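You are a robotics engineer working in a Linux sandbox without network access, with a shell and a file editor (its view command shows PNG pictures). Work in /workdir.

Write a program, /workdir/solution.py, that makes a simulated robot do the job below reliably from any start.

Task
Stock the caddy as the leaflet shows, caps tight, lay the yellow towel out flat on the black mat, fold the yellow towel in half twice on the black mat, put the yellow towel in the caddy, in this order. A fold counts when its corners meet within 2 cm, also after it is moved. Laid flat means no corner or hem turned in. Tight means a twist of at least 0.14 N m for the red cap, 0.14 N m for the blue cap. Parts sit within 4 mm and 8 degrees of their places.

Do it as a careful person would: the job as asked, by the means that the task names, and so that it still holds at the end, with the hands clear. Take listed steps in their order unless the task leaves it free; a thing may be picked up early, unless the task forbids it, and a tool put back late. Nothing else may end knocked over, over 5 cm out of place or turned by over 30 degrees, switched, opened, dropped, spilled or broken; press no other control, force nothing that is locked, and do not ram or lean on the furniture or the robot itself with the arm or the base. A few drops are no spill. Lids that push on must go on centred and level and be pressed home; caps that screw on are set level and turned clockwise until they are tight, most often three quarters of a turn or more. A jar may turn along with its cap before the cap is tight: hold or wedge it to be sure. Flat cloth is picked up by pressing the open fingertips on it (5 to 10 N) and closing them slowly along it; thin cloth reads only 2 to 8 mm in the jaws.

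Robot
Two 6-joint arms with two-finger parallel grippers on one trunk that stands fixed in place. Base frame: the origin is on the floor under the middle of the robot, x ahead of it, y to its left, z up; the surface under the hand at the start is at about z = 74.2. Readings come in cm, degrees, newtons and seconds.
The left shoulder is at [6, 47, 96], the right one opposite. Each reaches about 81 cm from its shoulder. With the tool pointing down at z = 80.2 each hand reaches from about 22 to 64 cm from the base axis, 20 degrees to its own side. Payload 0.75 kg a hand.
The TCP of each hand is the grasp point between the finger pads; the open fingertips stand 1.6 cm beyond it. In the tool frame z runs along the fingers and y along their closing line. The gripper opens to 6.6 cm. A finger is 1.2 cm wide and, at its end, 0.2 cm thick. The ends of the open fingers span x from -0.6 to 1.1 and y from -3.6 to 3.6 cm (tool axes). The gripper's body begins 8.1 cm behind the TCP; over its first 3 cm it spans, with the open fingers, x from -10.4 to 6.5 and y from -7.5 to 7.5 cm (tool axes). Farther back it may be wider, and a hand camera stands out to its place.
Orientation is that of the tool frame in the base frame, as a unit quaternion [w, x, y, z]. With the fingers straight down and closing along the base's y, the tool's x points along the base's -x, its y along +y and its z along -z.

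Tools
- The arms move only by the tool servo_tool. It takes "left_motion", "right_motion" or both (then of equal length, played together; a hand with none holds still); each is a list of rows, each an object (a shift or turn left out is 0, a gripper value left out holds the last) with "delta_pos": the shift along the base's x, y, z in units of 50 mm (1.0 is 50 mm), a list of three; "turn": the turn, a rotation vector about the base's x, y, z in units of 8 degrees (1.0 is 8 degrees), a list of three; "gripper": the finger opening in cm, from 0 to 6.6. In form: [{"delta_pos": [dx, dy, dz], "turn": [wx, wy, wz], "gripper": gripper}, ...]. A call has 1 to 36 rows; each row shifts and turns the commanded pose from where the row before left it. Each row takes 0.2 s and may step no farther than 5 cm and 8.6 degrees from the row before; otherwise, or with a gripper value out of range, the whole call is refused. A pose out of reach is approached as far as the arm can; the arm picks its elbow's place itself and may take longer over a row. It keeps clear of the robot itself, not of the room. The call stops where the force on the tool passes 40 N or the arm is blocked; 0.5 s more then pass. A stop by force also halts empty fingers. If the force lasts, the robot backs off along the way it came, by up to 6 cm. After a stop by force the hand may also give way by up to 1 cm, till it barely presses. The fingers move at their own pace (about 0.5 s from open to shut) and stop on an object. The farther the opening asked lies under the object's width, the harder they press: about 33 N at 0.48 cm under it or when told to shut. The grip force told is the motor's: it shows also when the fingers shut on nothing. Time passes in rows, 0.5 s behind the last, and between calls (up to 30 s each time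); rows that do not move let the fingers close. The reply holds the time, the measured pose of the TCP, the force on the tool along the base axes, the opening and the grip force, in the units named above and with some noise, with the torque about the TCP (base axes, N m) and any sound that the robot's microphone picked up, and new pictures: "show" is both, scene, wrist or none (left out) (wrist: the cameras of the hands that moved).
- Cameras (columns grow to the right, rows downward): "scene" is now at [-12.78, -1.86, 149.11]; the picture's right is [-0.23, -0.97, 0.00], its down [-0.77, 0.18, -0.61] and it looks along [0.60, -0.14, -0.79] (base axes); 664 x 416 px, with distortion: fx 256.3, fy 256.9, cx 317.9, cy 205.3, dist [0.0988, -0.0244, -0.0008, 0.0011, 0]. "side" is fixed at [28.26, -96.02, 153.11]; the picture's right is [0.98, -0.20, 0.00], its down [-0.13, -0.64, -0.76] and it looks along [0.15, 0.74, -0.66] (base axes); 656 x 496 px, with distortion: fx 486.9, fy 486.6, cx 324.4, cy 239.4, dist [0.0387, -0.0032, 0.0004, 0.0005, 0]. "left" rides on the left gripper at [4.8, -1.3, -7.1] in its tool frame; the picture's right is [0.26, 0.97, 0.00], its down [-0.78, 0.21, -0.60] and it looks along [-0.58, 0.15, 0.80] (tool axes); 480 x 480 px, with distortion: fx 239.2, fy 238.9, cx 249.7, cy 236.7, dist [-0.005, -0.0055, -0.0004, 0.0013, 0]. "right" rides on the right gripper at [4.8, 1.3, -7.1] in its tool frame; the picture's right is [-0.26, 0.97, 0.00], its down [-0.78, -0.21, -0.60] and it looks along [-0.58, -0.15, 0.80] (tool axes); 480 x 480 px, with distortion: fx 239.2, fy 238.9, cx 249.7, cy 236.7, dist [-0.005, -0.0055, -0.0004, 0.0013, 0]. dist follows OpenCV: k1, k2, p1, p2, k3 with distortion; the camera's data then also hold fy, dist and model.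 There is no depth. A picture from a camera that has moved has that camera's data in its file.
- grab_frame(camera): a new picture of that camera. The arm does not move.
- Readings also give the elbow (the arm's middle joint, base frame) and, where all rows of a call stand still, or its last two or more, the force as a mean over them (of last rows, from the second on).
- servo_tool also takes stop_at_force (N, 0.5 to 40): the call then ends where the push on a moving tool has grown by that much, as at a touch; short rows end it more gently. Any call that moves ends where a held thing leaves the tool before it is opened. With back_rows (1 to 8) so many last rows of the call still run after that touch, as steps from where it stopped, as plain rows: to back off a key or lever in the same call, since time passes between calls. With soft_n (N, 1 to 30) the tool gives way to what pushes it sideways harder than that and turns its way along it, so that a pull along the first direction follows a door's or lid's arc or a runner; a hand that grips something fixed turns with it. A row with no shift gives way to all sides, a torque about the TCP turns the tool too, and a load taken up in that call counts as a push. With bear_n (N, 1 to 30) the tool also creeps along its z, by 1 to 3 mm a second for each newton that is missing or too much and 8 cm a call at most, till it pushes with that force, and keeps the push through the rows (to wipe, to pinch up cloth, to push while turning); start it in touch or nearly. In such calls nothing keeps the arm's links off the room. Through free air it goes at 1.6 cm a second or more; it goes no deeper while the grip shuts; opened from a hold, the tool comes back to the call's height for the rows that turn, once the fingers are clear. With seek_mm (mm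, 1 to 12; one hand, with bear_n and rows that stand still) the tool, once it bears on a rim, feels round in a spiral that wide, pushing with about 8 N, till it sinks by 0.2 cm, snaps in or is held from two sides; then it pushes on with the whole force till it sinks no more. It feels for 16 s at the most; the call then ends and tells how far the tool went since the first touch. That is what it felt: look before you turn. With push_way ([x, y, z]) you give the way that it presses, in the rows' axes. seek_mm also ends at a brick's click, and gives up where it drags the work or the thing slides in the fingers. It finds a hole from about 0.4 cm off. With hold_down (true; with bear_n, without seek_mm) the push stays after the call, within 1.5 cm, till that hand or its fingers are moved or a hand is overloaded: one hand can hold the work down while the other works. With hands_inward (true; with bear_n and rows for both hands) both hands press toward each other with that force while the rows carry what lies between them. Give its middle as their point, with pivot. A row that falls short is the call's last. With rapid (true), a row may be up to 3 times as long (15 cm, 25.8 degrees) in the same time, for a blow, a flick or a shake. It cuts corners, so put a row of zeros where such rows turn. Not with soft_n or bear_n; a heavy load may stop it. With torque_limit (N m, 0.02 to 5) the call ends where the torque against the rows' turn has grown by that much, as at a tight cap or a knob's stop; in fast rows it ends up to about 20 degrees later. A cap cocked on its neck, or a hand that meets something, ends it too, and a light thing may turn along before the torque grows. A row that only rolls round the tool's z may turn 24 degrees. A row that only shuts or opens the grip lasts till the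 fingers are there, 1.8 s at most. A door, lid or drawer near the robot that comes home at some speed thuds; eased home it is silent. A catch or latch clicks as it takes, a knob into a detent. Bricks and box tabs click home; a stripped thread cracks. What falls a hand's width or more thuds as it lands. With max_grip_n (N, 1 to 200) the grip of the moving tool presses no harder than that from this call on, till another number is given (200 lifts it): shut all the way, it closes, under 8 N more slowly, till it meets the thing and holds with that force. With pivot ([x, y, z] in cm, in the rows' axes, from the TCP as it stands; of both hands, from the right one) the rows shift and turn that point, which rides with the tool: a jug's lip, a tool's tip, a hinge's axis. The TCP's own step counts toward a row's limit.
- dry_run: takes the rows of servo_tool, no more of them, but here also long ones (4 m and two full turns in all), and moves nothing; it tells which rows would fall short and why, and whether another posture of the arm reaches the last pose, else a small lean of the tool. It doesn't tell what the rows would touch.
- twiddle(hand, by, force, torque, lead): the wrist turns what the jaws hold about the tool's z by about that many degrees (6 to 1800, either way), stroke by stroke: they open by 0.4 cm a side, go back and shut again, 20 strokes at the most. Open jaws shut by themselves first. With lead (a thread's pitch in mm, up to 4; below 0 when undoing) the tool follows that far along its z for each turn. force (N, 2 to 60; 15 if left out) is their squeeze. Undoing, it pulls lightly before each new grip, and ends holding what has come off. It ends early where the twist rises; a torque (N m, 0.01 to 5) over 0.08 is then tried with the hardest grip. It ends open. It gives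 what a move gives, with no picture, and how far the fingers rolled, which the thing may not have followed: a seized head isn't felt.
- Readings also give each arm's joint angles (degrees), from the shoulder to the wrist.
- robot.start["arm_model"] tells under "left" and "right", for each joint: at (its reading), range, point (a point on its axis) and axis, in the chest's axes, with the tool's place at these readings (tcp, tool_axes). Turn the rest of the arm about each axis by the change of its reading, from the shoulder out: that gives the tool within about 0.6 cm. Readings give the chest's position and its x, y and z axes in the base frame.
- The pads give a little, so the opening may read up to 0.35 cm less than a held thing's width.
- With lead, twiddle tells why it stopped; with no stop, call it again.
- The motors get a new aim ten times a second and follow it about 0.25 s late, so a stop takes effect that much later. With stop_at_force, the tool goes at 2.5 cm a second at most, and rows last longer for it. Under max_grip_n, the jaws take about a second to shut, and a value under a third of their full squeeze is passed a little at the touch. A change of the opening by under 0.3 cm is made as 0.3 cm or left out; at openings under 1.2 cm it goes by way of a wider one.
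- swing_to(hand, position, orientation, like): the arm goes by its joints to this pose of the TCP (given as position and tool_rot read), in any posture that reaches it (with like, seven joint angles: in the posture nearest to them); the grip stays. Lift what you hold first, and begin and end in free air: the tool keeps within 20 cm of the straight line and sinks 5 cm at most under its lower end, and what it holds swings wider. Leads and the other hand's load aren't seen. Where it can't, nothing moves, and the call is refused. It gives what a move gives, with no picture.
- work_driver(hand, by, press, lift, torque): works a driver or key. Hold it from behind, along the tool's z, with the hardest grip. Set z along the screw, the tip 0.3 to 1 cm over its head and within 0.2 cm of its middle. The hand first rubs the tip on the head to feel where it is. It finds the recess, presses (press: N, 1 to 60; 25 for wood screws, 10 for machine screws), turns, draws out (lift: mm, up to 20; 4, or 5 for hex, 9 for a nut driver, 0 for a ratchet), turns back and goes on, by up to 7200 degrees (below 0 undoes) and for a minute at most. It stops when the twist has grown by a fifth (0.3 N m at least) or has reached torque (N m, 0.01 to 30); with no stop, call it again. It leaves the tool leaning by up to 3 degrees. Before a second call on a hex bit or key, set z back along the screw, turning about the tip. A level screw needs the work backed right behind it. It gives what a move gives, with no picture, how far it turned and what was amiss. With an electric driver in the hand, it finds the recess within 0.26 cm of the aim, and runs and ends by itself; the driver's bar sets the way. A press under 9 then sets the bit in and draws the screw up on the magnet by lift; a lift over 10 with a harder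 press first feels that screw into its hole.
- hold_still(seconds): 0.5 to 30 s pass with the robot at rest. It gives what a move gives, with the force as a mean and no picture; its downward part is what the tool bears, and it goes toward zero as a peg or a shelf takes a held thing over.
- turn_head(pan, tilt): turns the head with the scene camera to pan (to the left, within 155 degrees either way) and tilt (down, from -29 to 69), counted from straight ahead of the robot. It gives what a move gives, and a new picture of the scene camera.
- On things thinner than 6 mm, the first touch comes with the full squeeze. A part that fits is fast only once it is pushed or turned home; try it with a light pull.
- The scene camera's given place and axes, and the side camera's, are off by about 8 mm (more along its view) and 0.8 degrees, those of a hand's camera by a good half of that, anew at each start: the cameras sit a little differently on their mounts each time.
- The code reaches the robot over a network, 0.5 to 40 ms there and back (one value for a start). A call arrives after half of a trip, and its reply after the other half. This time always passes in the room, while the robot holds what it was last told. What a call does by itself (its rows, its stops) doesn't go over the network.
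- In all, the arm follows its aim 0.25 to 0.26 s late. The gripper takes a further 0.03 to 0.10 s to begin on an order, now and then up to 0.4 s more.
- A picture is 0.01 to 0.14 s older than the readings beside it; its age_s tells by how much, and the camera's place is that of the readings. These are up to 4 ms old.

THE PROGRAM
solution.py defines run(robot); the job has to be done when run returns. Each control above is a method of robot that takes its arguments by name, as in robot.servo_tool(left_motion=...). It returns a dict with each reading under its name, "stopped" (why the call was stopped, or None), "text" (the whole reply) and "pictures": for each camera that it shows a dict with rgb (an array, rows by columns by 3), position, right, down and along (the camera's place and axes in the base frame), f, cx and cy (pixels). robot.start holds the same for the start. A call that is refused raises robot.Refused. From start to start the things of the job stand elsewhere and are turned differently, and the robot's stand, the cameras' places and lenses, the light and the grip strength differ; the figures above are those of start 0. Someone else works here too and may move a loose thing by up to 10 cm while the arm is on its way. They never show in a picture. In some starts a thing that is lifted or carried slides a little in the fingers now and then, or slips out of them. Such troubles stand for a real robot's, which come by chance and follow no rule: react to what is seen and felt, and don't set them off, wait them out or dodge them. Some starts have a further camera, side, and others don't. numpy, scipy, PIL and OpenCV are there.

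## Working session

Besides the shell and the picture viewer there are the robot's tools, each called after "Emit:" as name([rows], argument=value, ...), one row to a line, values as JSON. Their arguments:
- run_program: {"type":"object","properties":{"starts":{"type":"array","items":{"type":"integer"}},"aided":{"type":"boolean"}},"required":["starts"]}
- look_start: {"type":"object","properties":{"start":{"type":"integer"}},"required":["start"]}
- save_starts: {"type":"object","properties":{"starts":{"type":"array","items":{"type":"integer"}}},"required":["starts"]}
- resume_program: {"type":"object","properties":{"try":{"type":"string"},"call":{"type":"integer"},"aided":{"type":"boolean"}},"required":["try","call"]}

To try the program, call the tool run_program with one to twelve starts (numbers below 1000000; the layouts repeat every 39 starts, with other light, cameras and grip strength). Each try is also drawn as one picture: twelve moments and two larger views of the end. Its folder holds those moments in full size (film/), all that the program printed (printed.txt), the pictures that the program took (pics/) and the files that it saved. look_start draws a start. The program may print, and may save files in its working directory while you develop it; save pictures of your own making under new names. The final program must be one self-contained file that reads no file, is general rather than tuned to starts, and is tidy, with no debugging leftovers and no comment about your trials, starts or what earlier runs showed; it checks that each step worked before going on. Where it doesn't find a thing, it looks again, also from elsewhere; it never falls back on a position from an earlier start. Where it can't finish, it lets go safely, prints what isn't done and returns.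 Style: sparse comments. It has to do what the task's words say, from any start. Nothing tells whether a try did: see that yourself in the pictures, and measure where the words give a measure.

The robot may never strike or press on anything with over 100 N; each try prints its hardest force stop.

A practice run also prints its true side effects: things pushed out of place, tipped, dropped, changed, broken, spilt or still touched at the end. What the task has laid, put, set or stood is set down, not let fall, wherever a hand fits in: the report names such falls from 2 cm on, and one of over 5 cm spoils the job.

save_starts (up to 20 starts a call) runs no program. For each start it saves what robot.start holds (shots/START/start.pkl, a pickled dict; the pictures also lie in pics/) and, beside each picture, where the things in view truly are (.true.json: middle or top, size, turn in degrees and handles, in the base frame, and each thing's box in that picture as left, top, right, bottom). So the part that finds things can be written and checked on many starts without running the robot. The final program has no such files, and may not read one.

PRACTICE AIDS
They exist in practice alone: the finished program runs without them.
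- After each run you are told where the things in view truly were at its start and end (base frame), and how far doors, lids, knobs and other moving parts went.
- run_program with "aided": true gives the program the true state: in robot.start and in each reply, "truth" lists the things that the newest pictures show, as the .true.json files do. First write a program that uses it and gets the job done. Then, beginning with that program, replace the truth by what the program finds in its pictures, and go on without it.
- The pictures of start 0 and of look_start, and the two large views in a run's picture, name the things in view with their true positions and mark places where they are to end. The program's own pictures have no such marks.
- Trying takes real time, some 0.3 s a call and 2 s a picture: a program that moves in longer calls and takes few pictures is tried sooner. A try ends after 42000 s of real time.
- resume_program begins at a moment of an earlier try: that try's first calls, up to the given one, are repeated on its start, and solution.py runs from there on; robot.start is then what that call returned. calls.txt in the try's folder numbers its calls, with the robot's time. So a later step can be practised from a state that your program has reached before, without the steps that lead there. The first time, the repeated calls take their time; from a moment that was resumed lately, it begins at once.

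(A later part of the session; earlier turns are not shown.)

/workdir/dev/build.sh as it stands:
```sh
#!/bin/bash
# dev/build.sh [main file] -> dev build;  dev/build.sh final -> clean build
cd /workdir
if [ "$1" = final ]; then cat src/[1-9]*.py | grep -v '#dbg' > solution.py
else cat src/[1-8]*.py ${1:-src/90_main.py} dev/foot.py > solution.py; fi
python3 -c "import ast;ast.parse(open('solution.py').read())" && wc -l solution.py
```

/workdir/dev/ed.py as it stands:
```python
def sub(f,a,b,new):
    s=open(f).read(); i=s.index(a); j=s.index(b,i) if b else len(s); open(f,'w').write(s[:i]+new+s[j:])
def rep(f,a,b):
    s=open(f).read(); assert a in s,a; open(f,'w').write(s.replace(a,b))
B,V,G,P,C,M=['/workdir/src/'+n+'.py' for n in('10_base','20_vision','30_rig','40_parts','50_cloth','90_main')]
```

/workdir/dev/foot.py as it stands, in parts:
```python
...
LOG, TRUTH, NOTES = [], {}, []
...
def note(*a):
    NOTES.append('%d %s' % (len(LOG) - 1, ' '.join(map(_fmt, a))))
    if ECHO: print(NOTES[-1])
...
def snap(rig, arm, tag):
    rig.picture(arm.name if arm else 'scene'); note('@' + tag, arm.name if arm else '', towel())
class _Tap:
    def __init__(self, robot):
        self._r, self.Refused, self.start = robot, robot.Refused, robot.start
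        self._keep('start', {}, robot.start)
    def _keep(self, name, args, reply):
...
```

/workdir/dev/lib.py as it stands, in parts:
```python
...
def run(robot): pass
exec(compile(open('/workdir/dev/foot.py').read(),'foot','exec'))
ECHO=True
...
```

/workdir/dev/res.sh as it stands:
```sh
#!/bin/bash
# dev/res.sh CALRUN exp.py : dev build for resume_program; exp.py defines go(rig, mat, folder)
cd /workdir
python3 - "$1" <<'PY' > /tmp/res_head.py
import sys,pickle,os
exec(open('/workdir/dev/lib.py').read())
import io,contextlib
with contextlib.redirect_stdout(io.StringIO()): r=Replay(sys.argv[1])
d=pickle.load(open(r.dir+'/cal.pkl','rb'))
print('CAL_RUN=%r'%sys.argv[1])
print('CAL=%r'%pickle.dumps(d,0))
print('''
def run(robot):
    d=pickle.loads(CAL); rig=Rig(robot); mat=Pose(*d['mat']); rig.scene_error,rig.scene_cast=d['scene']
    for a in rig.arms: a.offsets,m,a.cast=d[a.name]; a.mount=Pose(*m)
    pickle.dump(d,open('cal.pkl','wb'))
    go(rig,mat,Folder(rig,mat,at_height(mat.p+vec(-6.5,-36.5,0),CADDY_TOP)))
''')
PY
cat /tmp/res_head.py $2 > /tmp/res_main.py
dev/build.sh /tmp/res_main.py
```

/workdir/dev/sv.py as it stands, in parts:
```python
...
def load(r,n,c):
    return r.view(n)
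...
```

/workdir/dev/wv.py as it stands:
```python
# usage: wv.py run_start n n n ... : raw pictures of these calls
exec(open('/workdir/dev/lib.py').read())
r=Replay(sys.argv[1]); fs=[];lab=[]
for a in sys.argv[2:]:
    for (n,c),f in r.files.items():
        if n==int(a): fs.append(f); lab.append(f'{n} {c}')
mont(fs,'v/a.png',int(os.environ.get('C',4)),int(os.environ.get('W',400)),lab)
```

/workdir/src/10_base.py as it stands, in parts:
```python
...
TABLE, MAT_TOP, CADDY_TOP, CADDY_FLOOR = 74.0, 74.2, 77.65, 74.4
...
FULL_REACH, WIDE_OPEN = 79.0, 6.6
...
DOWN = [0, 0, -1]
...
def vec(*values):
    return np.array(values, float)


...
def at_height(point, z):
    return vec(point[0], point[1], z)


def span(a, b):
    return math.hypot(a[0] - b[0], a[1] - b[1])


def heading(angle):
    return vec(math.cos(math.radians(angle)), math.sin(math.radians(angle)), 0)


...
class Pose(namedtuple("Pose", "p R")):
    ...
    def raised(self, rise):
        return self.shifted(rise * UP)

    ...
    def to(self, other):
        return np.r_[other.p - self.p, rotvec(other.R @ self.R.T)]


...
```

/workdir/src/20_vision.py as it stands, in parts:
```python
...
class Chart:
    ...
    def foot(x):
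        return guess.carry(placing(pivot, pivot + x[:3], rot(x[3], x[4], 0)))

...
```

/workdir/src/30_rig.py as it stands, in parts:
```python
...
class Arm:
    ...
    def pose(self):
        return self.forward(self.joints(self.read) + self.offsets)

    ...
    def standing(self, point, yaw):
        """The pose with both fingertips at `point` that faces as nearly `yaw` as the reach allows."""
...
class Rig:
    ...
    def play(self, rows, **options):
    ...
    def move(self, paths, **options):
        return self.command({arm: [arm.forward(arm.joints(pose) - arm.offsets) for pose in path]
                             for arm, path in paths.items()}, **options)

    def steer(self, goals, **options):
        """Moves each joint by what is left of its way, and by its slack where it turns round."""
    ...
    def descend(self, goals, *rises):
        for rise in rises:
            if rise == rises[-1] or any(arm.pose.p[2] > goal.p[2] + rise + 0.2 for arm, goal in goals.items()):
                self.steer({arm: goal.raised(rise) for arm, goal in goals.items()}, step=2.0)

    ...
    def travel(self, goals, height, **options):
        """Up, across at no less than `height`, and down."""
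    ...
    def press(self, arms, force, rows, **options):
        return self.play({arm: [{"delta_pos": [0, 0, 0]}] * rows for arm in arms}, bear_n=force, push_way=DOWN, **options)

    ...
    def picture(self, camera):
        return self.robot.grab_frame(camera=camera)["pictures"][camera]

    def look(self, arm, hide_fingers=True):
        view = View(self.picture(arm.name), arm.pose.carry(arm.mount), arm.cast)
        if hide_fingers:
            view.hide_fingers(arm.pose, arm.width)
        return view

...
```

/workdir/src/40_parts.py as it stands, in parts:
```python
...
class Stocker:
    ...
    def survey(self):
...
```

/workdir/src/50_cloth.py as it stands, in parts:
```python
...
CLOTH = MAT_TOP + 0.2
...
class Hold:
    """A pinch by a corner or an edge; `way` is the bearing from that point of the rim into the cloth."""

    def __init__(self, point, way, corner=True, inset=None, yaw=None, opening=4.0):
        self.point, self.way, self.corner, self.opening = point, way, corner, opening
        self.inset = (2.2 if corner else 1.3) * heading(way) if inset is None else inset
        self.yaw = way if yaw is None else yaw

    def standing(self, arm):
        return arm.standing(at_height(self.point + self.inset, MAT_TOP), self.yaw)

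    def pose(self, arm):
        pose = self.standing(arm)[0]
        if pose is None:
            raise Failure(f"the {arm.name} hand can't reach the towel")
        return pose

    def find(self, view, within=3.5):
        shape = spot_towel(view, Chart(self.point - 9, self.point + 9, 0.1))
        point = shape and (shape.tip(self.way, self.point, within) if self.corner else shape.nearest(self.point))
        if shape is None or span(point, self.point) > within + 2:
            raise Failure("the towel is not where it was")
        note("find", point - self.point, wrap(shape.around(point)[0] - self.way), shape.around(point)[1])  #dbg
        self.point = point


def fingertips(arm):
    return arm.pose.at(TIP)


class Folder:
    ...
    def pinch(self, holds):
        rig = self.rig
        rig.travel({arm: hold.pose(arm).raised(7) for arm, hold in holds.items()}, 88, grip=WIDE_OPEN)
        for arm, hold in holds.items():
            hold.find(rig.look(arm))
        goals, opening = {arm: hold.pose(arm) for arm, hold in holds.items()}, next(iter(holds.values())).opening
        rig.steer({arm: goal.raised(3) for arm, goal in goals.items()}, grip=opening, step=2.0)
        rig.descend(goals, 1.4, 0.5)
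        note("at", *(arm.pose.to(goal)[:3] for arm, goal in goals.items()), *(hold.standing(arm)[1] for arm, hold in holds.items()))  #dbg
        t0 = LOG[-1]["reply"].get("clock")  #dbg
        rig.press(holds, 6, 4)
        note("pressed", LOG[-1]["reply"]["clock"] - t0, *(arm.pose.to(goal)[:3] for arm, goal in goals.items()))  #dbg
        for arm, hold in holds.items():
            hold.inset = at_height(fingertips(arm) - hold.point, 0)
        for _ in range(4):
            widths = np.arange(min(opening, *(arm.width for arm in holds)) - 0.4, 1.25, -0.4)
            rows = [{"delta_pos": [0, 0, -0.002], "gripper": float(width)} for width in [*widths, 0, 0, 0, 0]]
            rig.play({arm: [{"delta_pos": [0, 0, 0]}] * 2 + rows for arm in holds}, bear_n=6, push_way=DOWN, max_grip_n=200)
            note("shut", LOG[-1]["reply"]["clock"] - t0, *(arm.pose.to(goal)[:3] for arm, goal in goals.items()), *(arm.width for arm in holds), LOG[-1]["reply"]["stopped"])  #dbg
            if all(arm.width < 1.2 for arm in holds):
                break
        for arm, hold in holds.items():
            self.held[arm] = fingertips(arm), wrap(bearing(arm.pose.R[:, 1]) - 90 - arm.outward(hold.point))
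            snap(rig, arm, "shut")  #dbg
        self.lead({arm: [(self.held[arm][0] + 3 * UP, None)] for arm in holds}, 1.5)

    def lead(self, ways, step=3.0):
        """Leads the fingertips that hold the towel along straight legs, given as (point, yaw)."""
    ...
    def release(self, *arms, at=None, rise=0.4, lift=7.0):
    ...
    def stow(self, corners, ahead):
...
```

View /workdir/v/a.png

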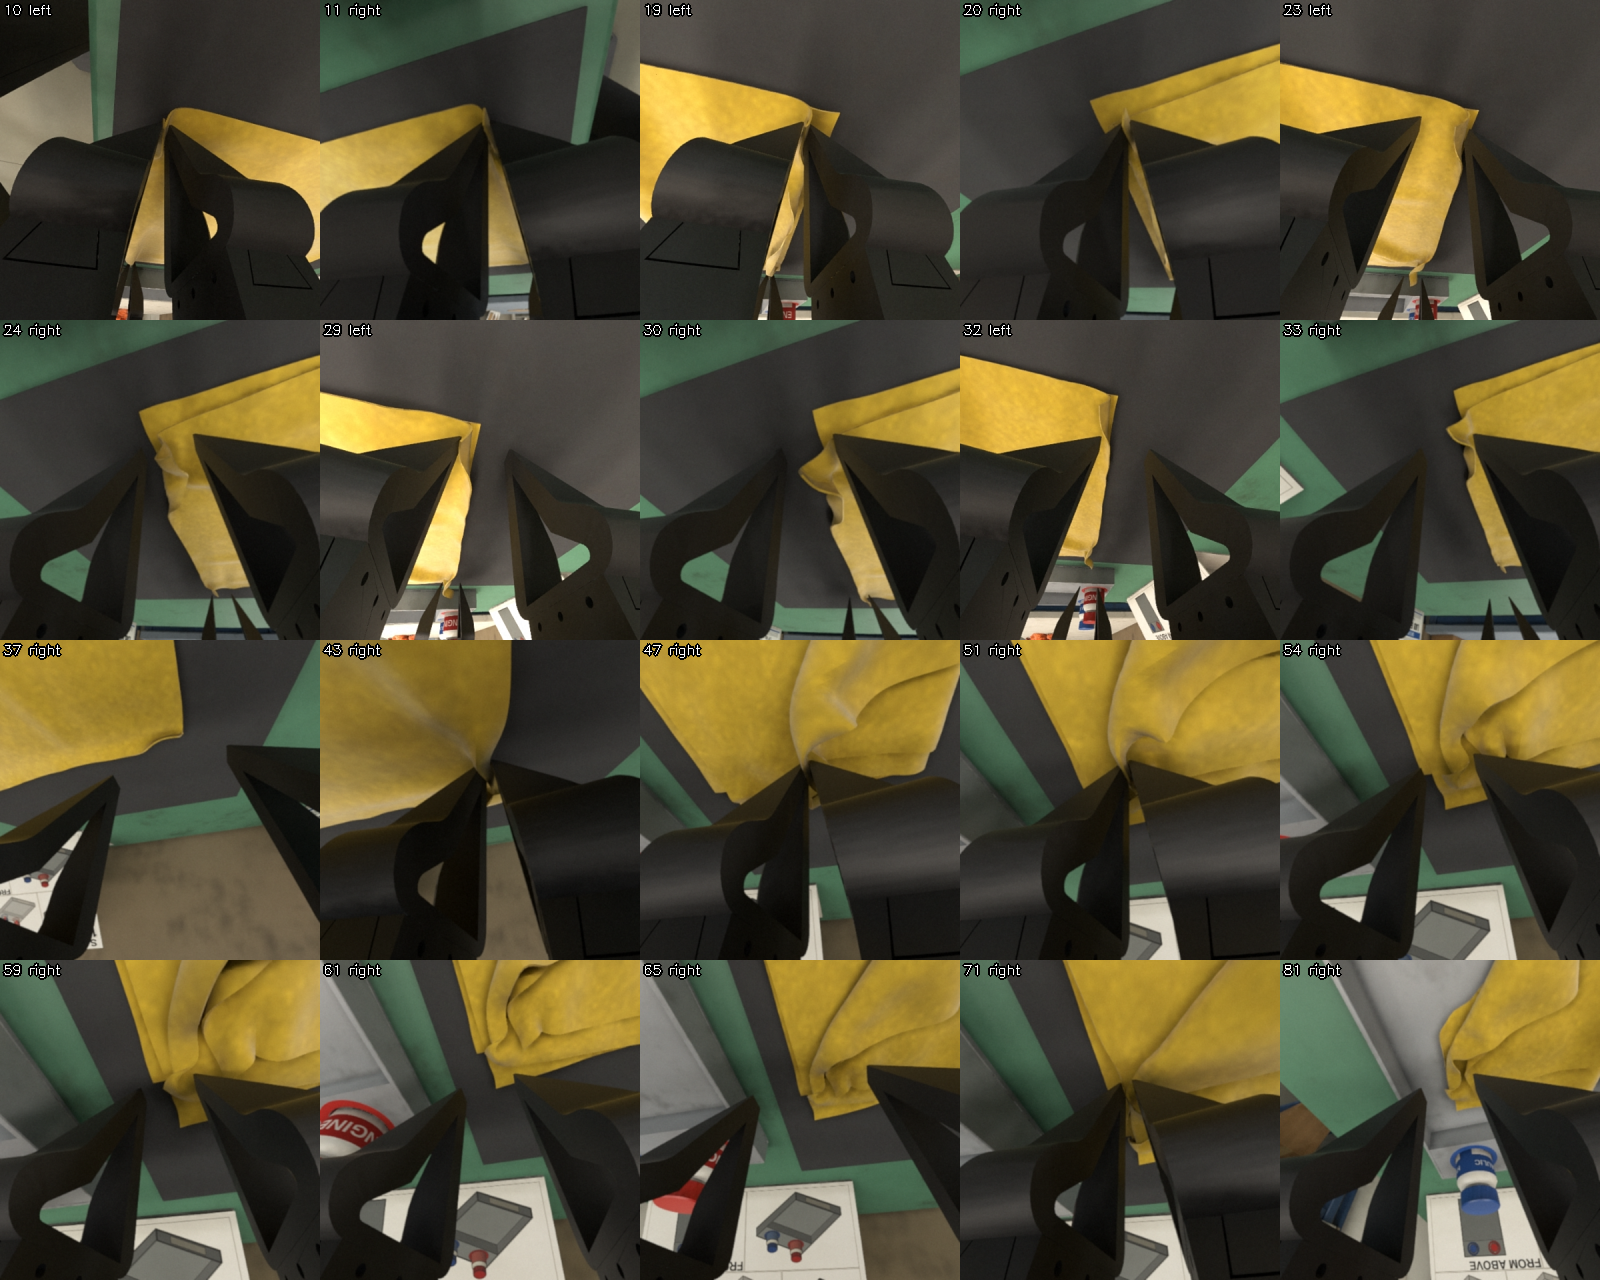

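```bash
cd /workdir
ls runs/010_start10/pics | grep side | head -2
python3 - <<'EOF'
exec(open('/workdir/dev/ed.py').read())
sub(C,'''        rig.travel({arm: hold.pose(arm).raised(7) for arm, hold in holds.items()}, 88''','''        goals, opening = {arm: hold.pose''','''        rig.travel({arm: hold.pose(arm).raised(hold.hover) for arm, hold in holds.items()}, 88, grip=WIDE_OPEN)
        for arm, hold in holds.items():
            hold.find(rig.look(arm))
''')
rep(C,'''    """A pinch by a corner or an edge; `way` is the bearing from that point of the rim into the cloth."""
''','''    """A pinch by a corner or an edge; `way` is the bearing from that point of the rim into the cloth."""
    hover = 7.0
''')
rep(C,'''def fingertips(arm):''','''class Midway(Hold):
    """A pinch halfway between two points of the rim that closes along the line between them."""
    hover = 14.0

    def __init__(self, ends, yaw, inset, opening):
        super().__init__((ends[0].point + ends[1].point) / 2, yaw, False, inset * heading(yaw), yaw, opening)
        self.ends = ends

    def find(self, view):
        for end in self.ends:
            end.find(view)
        self.point = (self.ends[0].point + self.ends[1].point) / 2
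        note("midway", self.ends[0].point, self.ends[1].point, self.point)  #dbg


def fingertips(arm):''')
f='/workdir/dev/foot.py'
rep(f,'''    rig.picture(arm.name if arm else 'scene'); note(''','''    rig.picture(arm.name if arm else 'scene')
    if not arm:
        try: rig.picture('side')
        except Exception: pass
    note(''')
EOF
cat > dev/e2.py <<'EOF'
def hang_lay(f, ends, way, length):
    rig, ahead = f.rig, heading(way)
    f.lead({arm: [(at_height(f.held[arm][0], CLOTH + 8), None)] for arm in ends}, 2.0)
    snap(rig, None, "half")
    f.lead({arm: [(at_height(f.held[arm][0], CLOTH + length + 3.5), None), (at_height(end - (length + 6) * ahead, CLOTH + length + 3.5), None)] for arm, end in ends.items()}, 2.5)
    snap(rig, None, "hang")
    for arm in ends: snap(rig, arm, "hang")
    f.lead({arm: [(at_height(end - (length + 5) * ahead, CLOTH + length + 1.5), None), (at_height(end - 0.6 * length * ahead, CLOTH + 0.55 * length), None)] for arm, end in ends.items()}, 2.0)
    snap(rig, None, "landing")
    f.lead({arm: [(at_height(end - 3 * ahead, CLOTH + 3), None), (at_height(end, CLOTH + 1.8), None)] for arm, end in ends.items()}, 2.0)
    f.release(*ends, rise=0.8)

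def go(rig, mat, f):
    left, right = rig.arms
    corners, ahead = f.survey().corners()
    tips = [Hold(corners[k], ahead + 45 + 90 * k) for k in range(4)]
    holds = {left: Midway(tips[2:], ahead - 90, 1.3, 3.4), right: Midway(tips[:2], ahead + 90, 1.3, 3.4)}
    f.pinch(holds)
    y, half = (f.held[left][0][1] + f.held[right][0][1]) / 2, span(f.held[left][0], f.held[right][0]) / 2
    hang_lay(f, {arm: vec(f.near + 8, y + arm.side * half, 0) for arm in rig.arms}, 180, 14.5)
    corners, ahead = f.survey().corners()
    note("half", vec(*(span(corners[k - 1], corners[k]) for k in range(4))), ahead)
    hold = Midway([Hold((corners[2] + corners[3]) / 2, ahead - 90, False), Hold((corners[0] + corners[1]) / 2, ahead + 90, False)], ahead, 0, 4.0)
    f.pinch({right: hold})
    hang_lay(f, {right: hold.point - vec(0, 11, 0)}, -90, 14.2)
    corners, ahead = f.survey().corners()
    note("quarter", vec(*(span(corners[k - 1], corners[k]) for k in range(4))), ahead)
    f.stow(corners, ahead)
EOF
dev/res.sh 010_start10 dev/e2.py
```

```text
000_side.json
000_side.png
1364 solution.py
```

Emit:
resume_program(try="010_start10", call=362, aided=true)

```text
start 10: the program ran to its end; ended at 512 s after 13 calls; force stops 0; side effects: none; picture: runs/013_start10/film.png
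truly, at the start (base frame, cm): red sample bottle middle [35.8, 30.6, 78.3], turned -122.0 degrees; blue sample bottle middle [26.2, 40.3, 78.3], turned 93.0 degrees; red cap middle [39.5, 40.9, 74.8], turned 38.0 degrees; blue cap middle [34.9, 22.8, 74.8], turned 152.0 degrees; yellow towel middle [56.1, 29.8, 76.0], its own corners [[50.7, 27.7, 74.1], [54.9, 18.0, 74.1], [56.7, 20.4, 75.0], [50.5, 41.0, 74.1]], 20% lying open; black mat top [44.5, -8.0, 74.2], turned -90.0 degrees; caddy top [38.0, -44.5, 74.4], turned -90.0 degrees
truly, at the end (base frame, cm): red sample bottle middle [52.7, -38.7, 78.7], turned 128.0 degrees; blue sample bottle middle [52.7, -50.3, 78.7], turned -71.0 degrees; red cap middle [52.7, -38.7, 82.8], turned -138.0 degrees; blue cap middle [52.7, -50.3, 82.9], turned 39.0 degrees; yellow towel middle [41.0, -11.3, 74.4], its own corners [[56.5, 5.2, 74.8], [25.0, 4.2, 74.3], [27.3, -27.6, 74.3], [57.1, -27.0, 74.9]], 96% lying open; black mat top [44.5, -8.0, 74.2], turned -90.0 degrees; caddy top [38.1, -44.5, 74.4], turned -90.0 degrees; caddy middle [41.6, -44.5, 75.8], turned -90.0 degrees; leaflet middle [78.8, -42.5, 87.3], turned -94.0 degrees
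              for arm, path in paths.items()}, **options)
                         ^^^^^^^^^^^^^^^^^^^^^^^^^^^^^^^^^^^^^^^^^^^
  File "solution.py", line 522, in command
    raise Failure(reply["stopped"])
<run_path>.Failure: stopped in row 2 (right hand): the held thing left the tool; the commanded pose is now the measured one
```

```bash
cd /workdir; cat runs/013*/notes.txt | cut -c1-200 | uniq -f 4
```

```text
1 @survey 1071.62 open 0.97 top 75.8 own [[56.9,5.1,74.9],[24.9,4.1,74.3],[27.3,-27.5,74.4],[57.3,-27.0,74.9]]
3 find [-0.40 0.30 0.00] -4.16 96.63
3 find [-0.30 -0.10 0.00] 2.06 107.95
3 midway [58.10 4.30 74.40] [25.45 3.90 74.40] [41.78 4.10 74.40]
4 find [-1.30 0.10 0.00] -2.39 112.72
4 find [0.10 0.20 0.00] 6.79 103.27
4 midway [26.20 -27.15 74.40] [58.10 -27.30 74.40] [42.15 -27.22 74.40]
7 at [-0.03 -0.07 -0.36] [0.11 -0.08 -0.39] 0.00 0.00
8 pressed 1.30 [-0.05 -0.03 -0.21] [0.04 -0.11 -0.31]
9 shut 3.40 [-0.12 0.06 -0.25] [-0.01 -0.13 -0.33] 2.07 2.04 stopped in row 5 (left hand): the held thing left the tool; the commanded pose is now the measured one
10 shut 10.30 [-0.32 0.28 -0.25] [-0.15 -0.22 -0.34] 0.00 0.00 None
11 @shut left open 0.96 top 75.8 own [[56.5,5.2,74.8],[25.0,4.2,74.3],[27.3,-27.6,74.3],[57.1,-27.0,74.9]]
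13 EXC Traceback (most recent call last):   File "solution.py", line 1359, in run     _run(_Tap(robot))     ~~~~^^^^^^^^^^^^^   File "solution.py", line 1278, in run     go(rig,mat,Folder(rig,mat,at_h
```

```bash
cd /workdir && C=4 W=400 python3 dev/wv.py 013_start10 3 4 11 12 >/dev/null; python3 - <<'EOF'
import pickle,glob
L=pickle.load(open('/workdir/runs/013_start10/log.pkl','rb'))
for n in (7,8,9,10):
    r=L[n]['reply']; print(n,r['clock'],r['left_position'],r['left_ft_force'],r['left_finger_force'],r['right_position'],r['right_ft_force'],r['right_finger_force'],[x.get('gripper') for x in L[n]['args']['left_motion']])
print(L[10]['reply']['text'][-200:])
# all run-010 single-hand pinches: time, force, width
for d in sorted(glob.glob('/workdir/runs/010_start*')):
    L=pickle.load(open(d+'/log.pkl','rb')); N={int(l.split()[0]):l for l in open(d+'/notes.txt') if ' beside ' in l}
    out=[]
    for n,e in enumerate(L):
        if e['call']=='servo_tool' and 'bear_n' in e['args'] and e['args'].get('max_grip_n')==200 and any(0<n-k<8 for k in N):
            a='left' if 'left_motion' in e['args'] else 'right'; r=e['reply']; r2=[x for x in L[n+1:n+4] if x['call']=='servo_tool'][0]['reply']
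            out.append('%s t%.1f F%.0f w%.2f>%.2f %s'%(a[0],r['clock']-L[n-1]['reply']['clock'],r[a+'_ft_force'][2],r[a+'_grip_width'],r2[a+'_grip_width'],'S' if r['stopped'] else ''))
    print(d[-7:],out)
EOF
```

```text
7 500.0 [41.57, 3.67, 76.21] [-0.3, 0.7, 3.7] 0.0 [41.76, -25.47, 76.04] [1.2, -0.1, 3.7] 0.0 [None]
8 501.3 [41.6, 3.63, 76.06] [-6.3, 9.5, 14.3] 0.4 [41.83, -25.44, 75.96] [-4.0, -1.9, 13.7] 0.2 [None, None, None, None]
9 503.4 [41.67, 3.54, 76.1] [1.5, -2.0, 4.0] 2.3 [41.88, -25.42, 75.98] [-1.0, 0.0, 3.6] 1.7 [None, None, 2.97, 2.5700000000000003, 2.1700000000000004, 1.7700000000000005, 1.3700000000000006, 0.0, 0.0, 0.0, 0.0]
10 510.3 [41.87, 3.32, 76.09] [-4.3, 5.5, 10.4] 16.6 [42.02, -25.32, 75.98] [-3.5, -1.9, 10.6] 21.7 [None, None, 1.6400000000000001, 0.0, 0.0, 0.0, 0.0]
oints allow a turn about the tool's z of: [240.0, -100.0]
chest position: [-0.04, 0.01, 96.0]
chest axes: [[1.0, 0.0, 0.0004], [0.0, 1.0, -0.0001], [-0.0004, 0.0001, 1.0]]
head pan, tilt: [-6.0, 47.9]
_start0 ['r t9.1 F10 w0.81>0.56 ', 'r t8.7 F9 w0.71>0.22 ', 'l t6.8 F8 w0.15>0.15 ']
_start1 ['r t8.1 F10 w0.67>0.22 ']
start10 ['r t8.2 F11 w0.70>0.22 ', 'l t3.8 F8 w0.22>0.22 ']
start11 ['l t8.4 F10 w0.75>0.33 ', 'r t8.1 F10 w0.73>0.22 ', 'r t8.1 F10 w0.26>0.26 ', 'l t4.5 F9 w0.24>0.24 ']
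_start2 ['r t2.6 F3 w2.70>2.65 S', 'l t12.7 F10 w0.33>0.28 ']
_start3 ['r t6.3 F10 w0.34>0.31 ', 'l t9.1 F9 w0.67>0.48 ', 'l t4.4 F10 w0.74>0.26 ', 'r t4.2 F8 w0.17>0.17 ']
_start4 []
_start5 ['r t3.8 F3 w1.43>1.70 S', 'l t9.1 F10 w0.73>0.20 ']
_start6 []
_start7 ['r t4.0 F2 w1.82>2.11 S', 'r t2.4 F3 w2.69>2.91 S', 'r t3.7 F8 w0.22>0.22 ']
_start8 ['r t8.4 F9 w0.57>0.20 ', 'r t2.4 F4 w2.65>2.90 S', 'l t3.7 F10 w0.20>0.20 ']
_start9 ['l t8.1 F9 w0.57>0.23 ']
```

View /workdir/v/a.png

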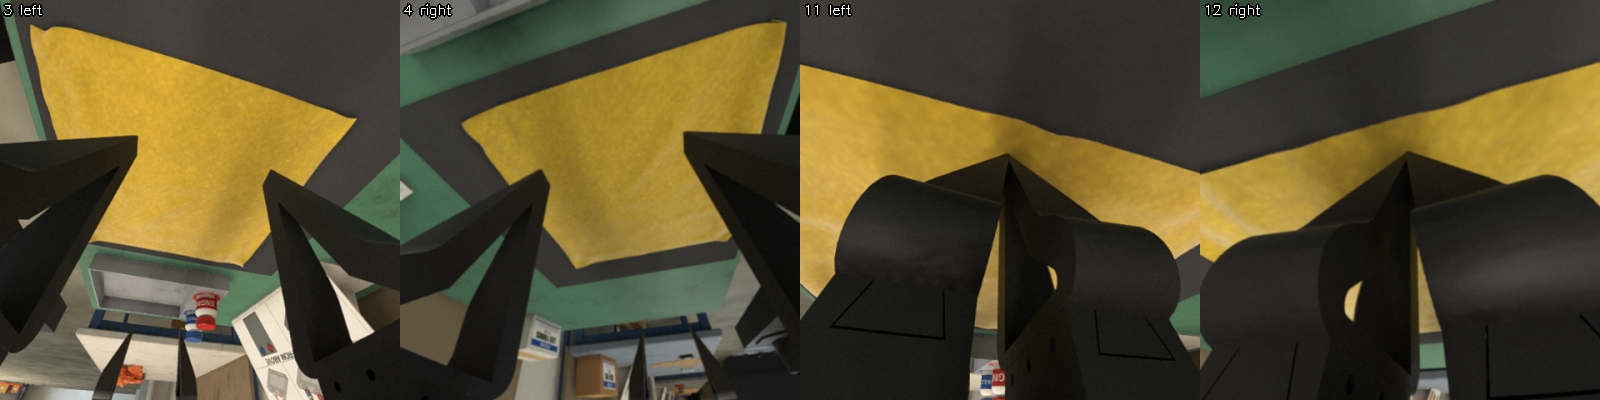

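```bash
cd /workdir && cat > dev/e3.py <<'EOF'
def oc():
    return np.array(TRUTH['yellow towel']['own_corners'])
def go(rig, mat, f):
    left, right = rig.arms; arms = rig.arms
    rig.picture('left')
    Z = {"delta_pos": [0, 0, 0]}
    first = True
    for k, (mode, opens, force, x) in enumerate([('steps', (4.4, 3.4), 6, 41), ('max30', (4.4, 3.4), 6, 36), ('full', (4.4, 3.4), 6, 46), ('plain', (4.4, 3.4), 6, 41), ('tiny', (4.4, 5.4), 9, 36), ('tiny', (4.4, 5.4), 3, 46)]):
        c = oc()
        pts = {left: vec(x, np.interp(x, [c[1][0], c[0][0]], [c[1][1], c[0][1]]) - 1.9, MAT_TOP), right: vec(x, np.interp(x, [c[2][0], c[3][0]], [c[2][1], c[3][1]]) + 1.5, MAT_TOP)}
        goals = {a: a.standing(pts[a], -90 * a.side)[0] for a in arms}
        if first: rig.travel({a: g.raised(4) for a, g in goals.items()}, 88)
        first = False
        rig.play({a: [{"gripper": o}] for a, o in zip(arms, opens)})
        rig.steer({a: g.raised(2.5) for a, g in goals.items()}, step=2.0)
        rig.descend(goals, 1.4, 0.5)
        t0 = LOG[-1]['reply']['clock']; r0 = _time.time()
        rig.press(arms, force, 4)
        def steps(n, extra): return {a: [Z] * 2 + [{**extra, "gripper": float(w)} for w in [*np.linspace(o, 1.3, n + 1)[1:], 0, 0]] for a, o in zip(arms, opens)}
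        if mode == 'steps': r = rig.play(steps(5, {}), bear_n=force, push_way=DOWN, max_grip_n=200)
        if mode == 'tiny': r = rig.play(steps(7, {"delta_pos": [0, 0, -0.002]}), bear_n=force, push_way=DOWN, max_grip_n=200)
        if mode == 'max30': r = rig.play({a: [Z] * 2 + [{"gripper": 0}] * 2 for a in arms}, bear_n=force, push_way=DOWN, max_grip_n=30)
        if mode == 'full': r = rig.play({a: [Z] * 2 + [{"gripper": 0}] * 2 for a in arms}, bear_n=force, push_way=DOWN, max_grip_n=200)
        if mode == 'plain': r = rig.play(steps(5, {}), max_grip_n=200)
        w = [a.width for a in arms]; F = [r[a.name + '_ft_force'][2] for a in arms]; ff = [r[a.name + '_finger_force'] for a in arms]
        dr = [a.pose.to(g)[0] for a, g in goals.items()]
        rig.picture('left'); c1 = oc()
        try: rig.move({a: [g.raised(2.5)] for a, g in goals.items()}, step=1.5)
        except Failure as e: note('stop', e)
        note(mode, opens, force, 't', r['clock'] - t0, 'real', _time.time() - r0, str(r['stopped'])[:30], 'w', vec(*w), vec(*(a.width for a in arms)), 'F', vec(*F), vec(*ff), 'drift', vec(*dr), 'moved(fl nl nr fr)', (c1 - c)[:, 0])
        snap(rig, left, 'lift'); snap(rig, right, 'lift')
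        rig.descend(goals, 1.2, 0.5)
        rig.press(arms, 3, 4)
        rig.play({a: [Z] * 2 + [{"delta_pos": [0, 0, -0.002], "gripper": float(w)} for w in np.linspace(1.3, o + 0.8, 7)] + [Z] for a, o in zip(arms, opens)}, bear_n=3, push_way=DOWN, max_grip_n=200)
        rig.move({a: [g.raised(4)] for a, g in goals.items()}, step=2)
        rig.picture('left'); rig.picture('right')
        note('  ironed', (oc() - c)[:, 0], TRUTH['yellow towel']['lies_open'], TRUTH['yellow towel']['top_z'])
EOF
dev/res.sh 010_start10 dev/e3.py
```

```text
1373 solution.py
```

Emit:
resume_program(try="010_start10", call=362, aided=true)

```text
start 10: the program ran to its end; ended at 617 s after 101 calls; force stops 0; side effects: none; picture: runs/014_start10/film.png
truly, at the start (base frame, cm): red sample bottle middle [35.8, 30.6, 78.3], turned -122.0 degrees; blue sample bottle middle [26.2, 40.3, 78.3], turned 93.0 degrees; red cap middle [39.5, 40.9, 74.8], turned 38.0 degrees; blue cap middle [34.9, 22.8, 74.8], turned 152.0 degrees; yellow towel middle [56.1, 29.8, 76.0], its own corners [[50.7, 27.7, 74.1], [54.9, 18.0, 74.1], [56.7, 20.4, 75.0], [50.5, 41.0, 74.1]], 20% lying open; black mat top [44.5, -8.0, 74.2], turned -90.0 degrees; caddy top [38.0, -44.5, 74.4], turned -90.0 degrees
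truly, at the end (base frame, cm): red sample bottle middle [52.7, -38.7, 78.7], turned 128.0 degrees; blue sample bottle middle [52.7, -50.3, 78.7], turned -71.0 degrees; red cap middle [52.7, -38.7, 82.8], turned -138.0 degrees; blue cap middle [52.7, -50.3, 82.9], turned 39.0 degrees; yellow towel middle [39.6, -11.1, 74.7], its own corners [[53.2, 5.2, 74.3], [25.8, 3.9, 74.3], [27.0, -27.3, 74.3], [53.2, -26.1, 74.5]], 81% lying open; black mat top [44.5, -8.0, 74.2], turned -90.0 degrees; caddy top [38.1, -44.5, 74.4], turned -90.0 degrees; caddy middle [41.6, -44.5, 75.8], turned -90.0 degrees; leaflet middle [78.8, -42.5, 87.3], turned -94.0 degrees
```

```bash
cd /workdir; cat runs/014*/notes.txt | grep -v @ | cut -c1-240
```

```text
10 steps (4.4, 3.4) 6 t 3.00 real 40.37 stopped in row 4 (right hand): w [3.07 2.48] [3.03 2.41] F [3.10 4.50] [2.10 2.70] drift [0.03 -0.07] moved(fl nl nr fr) [-0.30 0.30 0.00 -0.20]
19   ironed [-0.80 0.70 0.00 -0.10] 0.95 75.80
27 max30 (4.4, 3.4) 6 t 3.40 real 57.57 None w [0.85 0.22] [0.85 0.22] F [10.90 11.10] [30.60 30.80] drift [-0.36 -0.02] moved(fl nl nr fr) [-1.10 1.60 0.00 -1.00]
35   ironed [-1.60 0.90 0.00 -1.50] 0.88 76.40
43 full (4.4, 3.4) 6 t 3.60 real 56.89 None w [0.22 0.00] [0.22 0.00] F [11.60 9.30] [24.00 21.20] drift [0.01 -0.08] moved(fl nl nr fr) [-1.40 0.00 0.00 -0.20]
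51   ironed [-0.50 0.00 0.00 -0.90] 0.85 76.40
59 plain (4.4, 3.4) 6 t 3.80 real 50.14 stopped in row 4 (right hand): w [3.18 2.41] [3.18 2.66] F [2.30 2.70] [0.40 1.80] drift [-0.24 -0.05] moved(fl nl nr fr) [0.00 0.00 0.00 -0.40]
68   ironed [0.20 0.00 0.00 -0.30] 0.86 76.60
76 tiny (4.4, 5.4) 9 t 4.00 real 55.10 stopped in row 7 (right hand): w [2.07 2.33] [2.04 2.59] F [2.50 1.30] [1.80 1.50] drift [-0.40 -0.34] moved(fl nl nr fr) [0.10 0.60 0.10 0.00]
85   ironed [-0.10 -0.70 -0.30 0.00] 0.86 76.70
93 tiny (4.4, 5.4) 3 t 9.00 real 110.11 None w [0.22 0.26] [0.22 0.26] F [6.90 7.60] [31.10 4.00] drift [0.01 -0.25] moved(fl nl nr fr) [-0.60 0.00 0.00 -1.80]
101   ironed [-0.90 0.00 0.00 -1.30] 0.81 76.80
```

```bash
cd /workdir
grep @ runs/014*/notes.txt | cut -c1-30 | tr '\n' ' '; C=4 W=400 python3 dev/wv.py 014_start10 26 27 34 35 42 43 50 51 92 93 100 101 >/dev/null
```

```text
11 @lift left open 0.96 top 75 12 @lift right open 0.96 top 7 28 @lift left open 0.88 top 76 29 @lift right open 0.88 top 7 44 @lift left open 0.86 top 76 45 @lift right open 0.86 top 7 60 @lift left open 0.85 top 76 61 @lift right open 0.85 top 7 77 @lift left open 0.84 top 76 78 @lift right open 0.84 top 7 94 @lift left open 0.81 top 76 95 @lift right open 0.81 top 7 
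```

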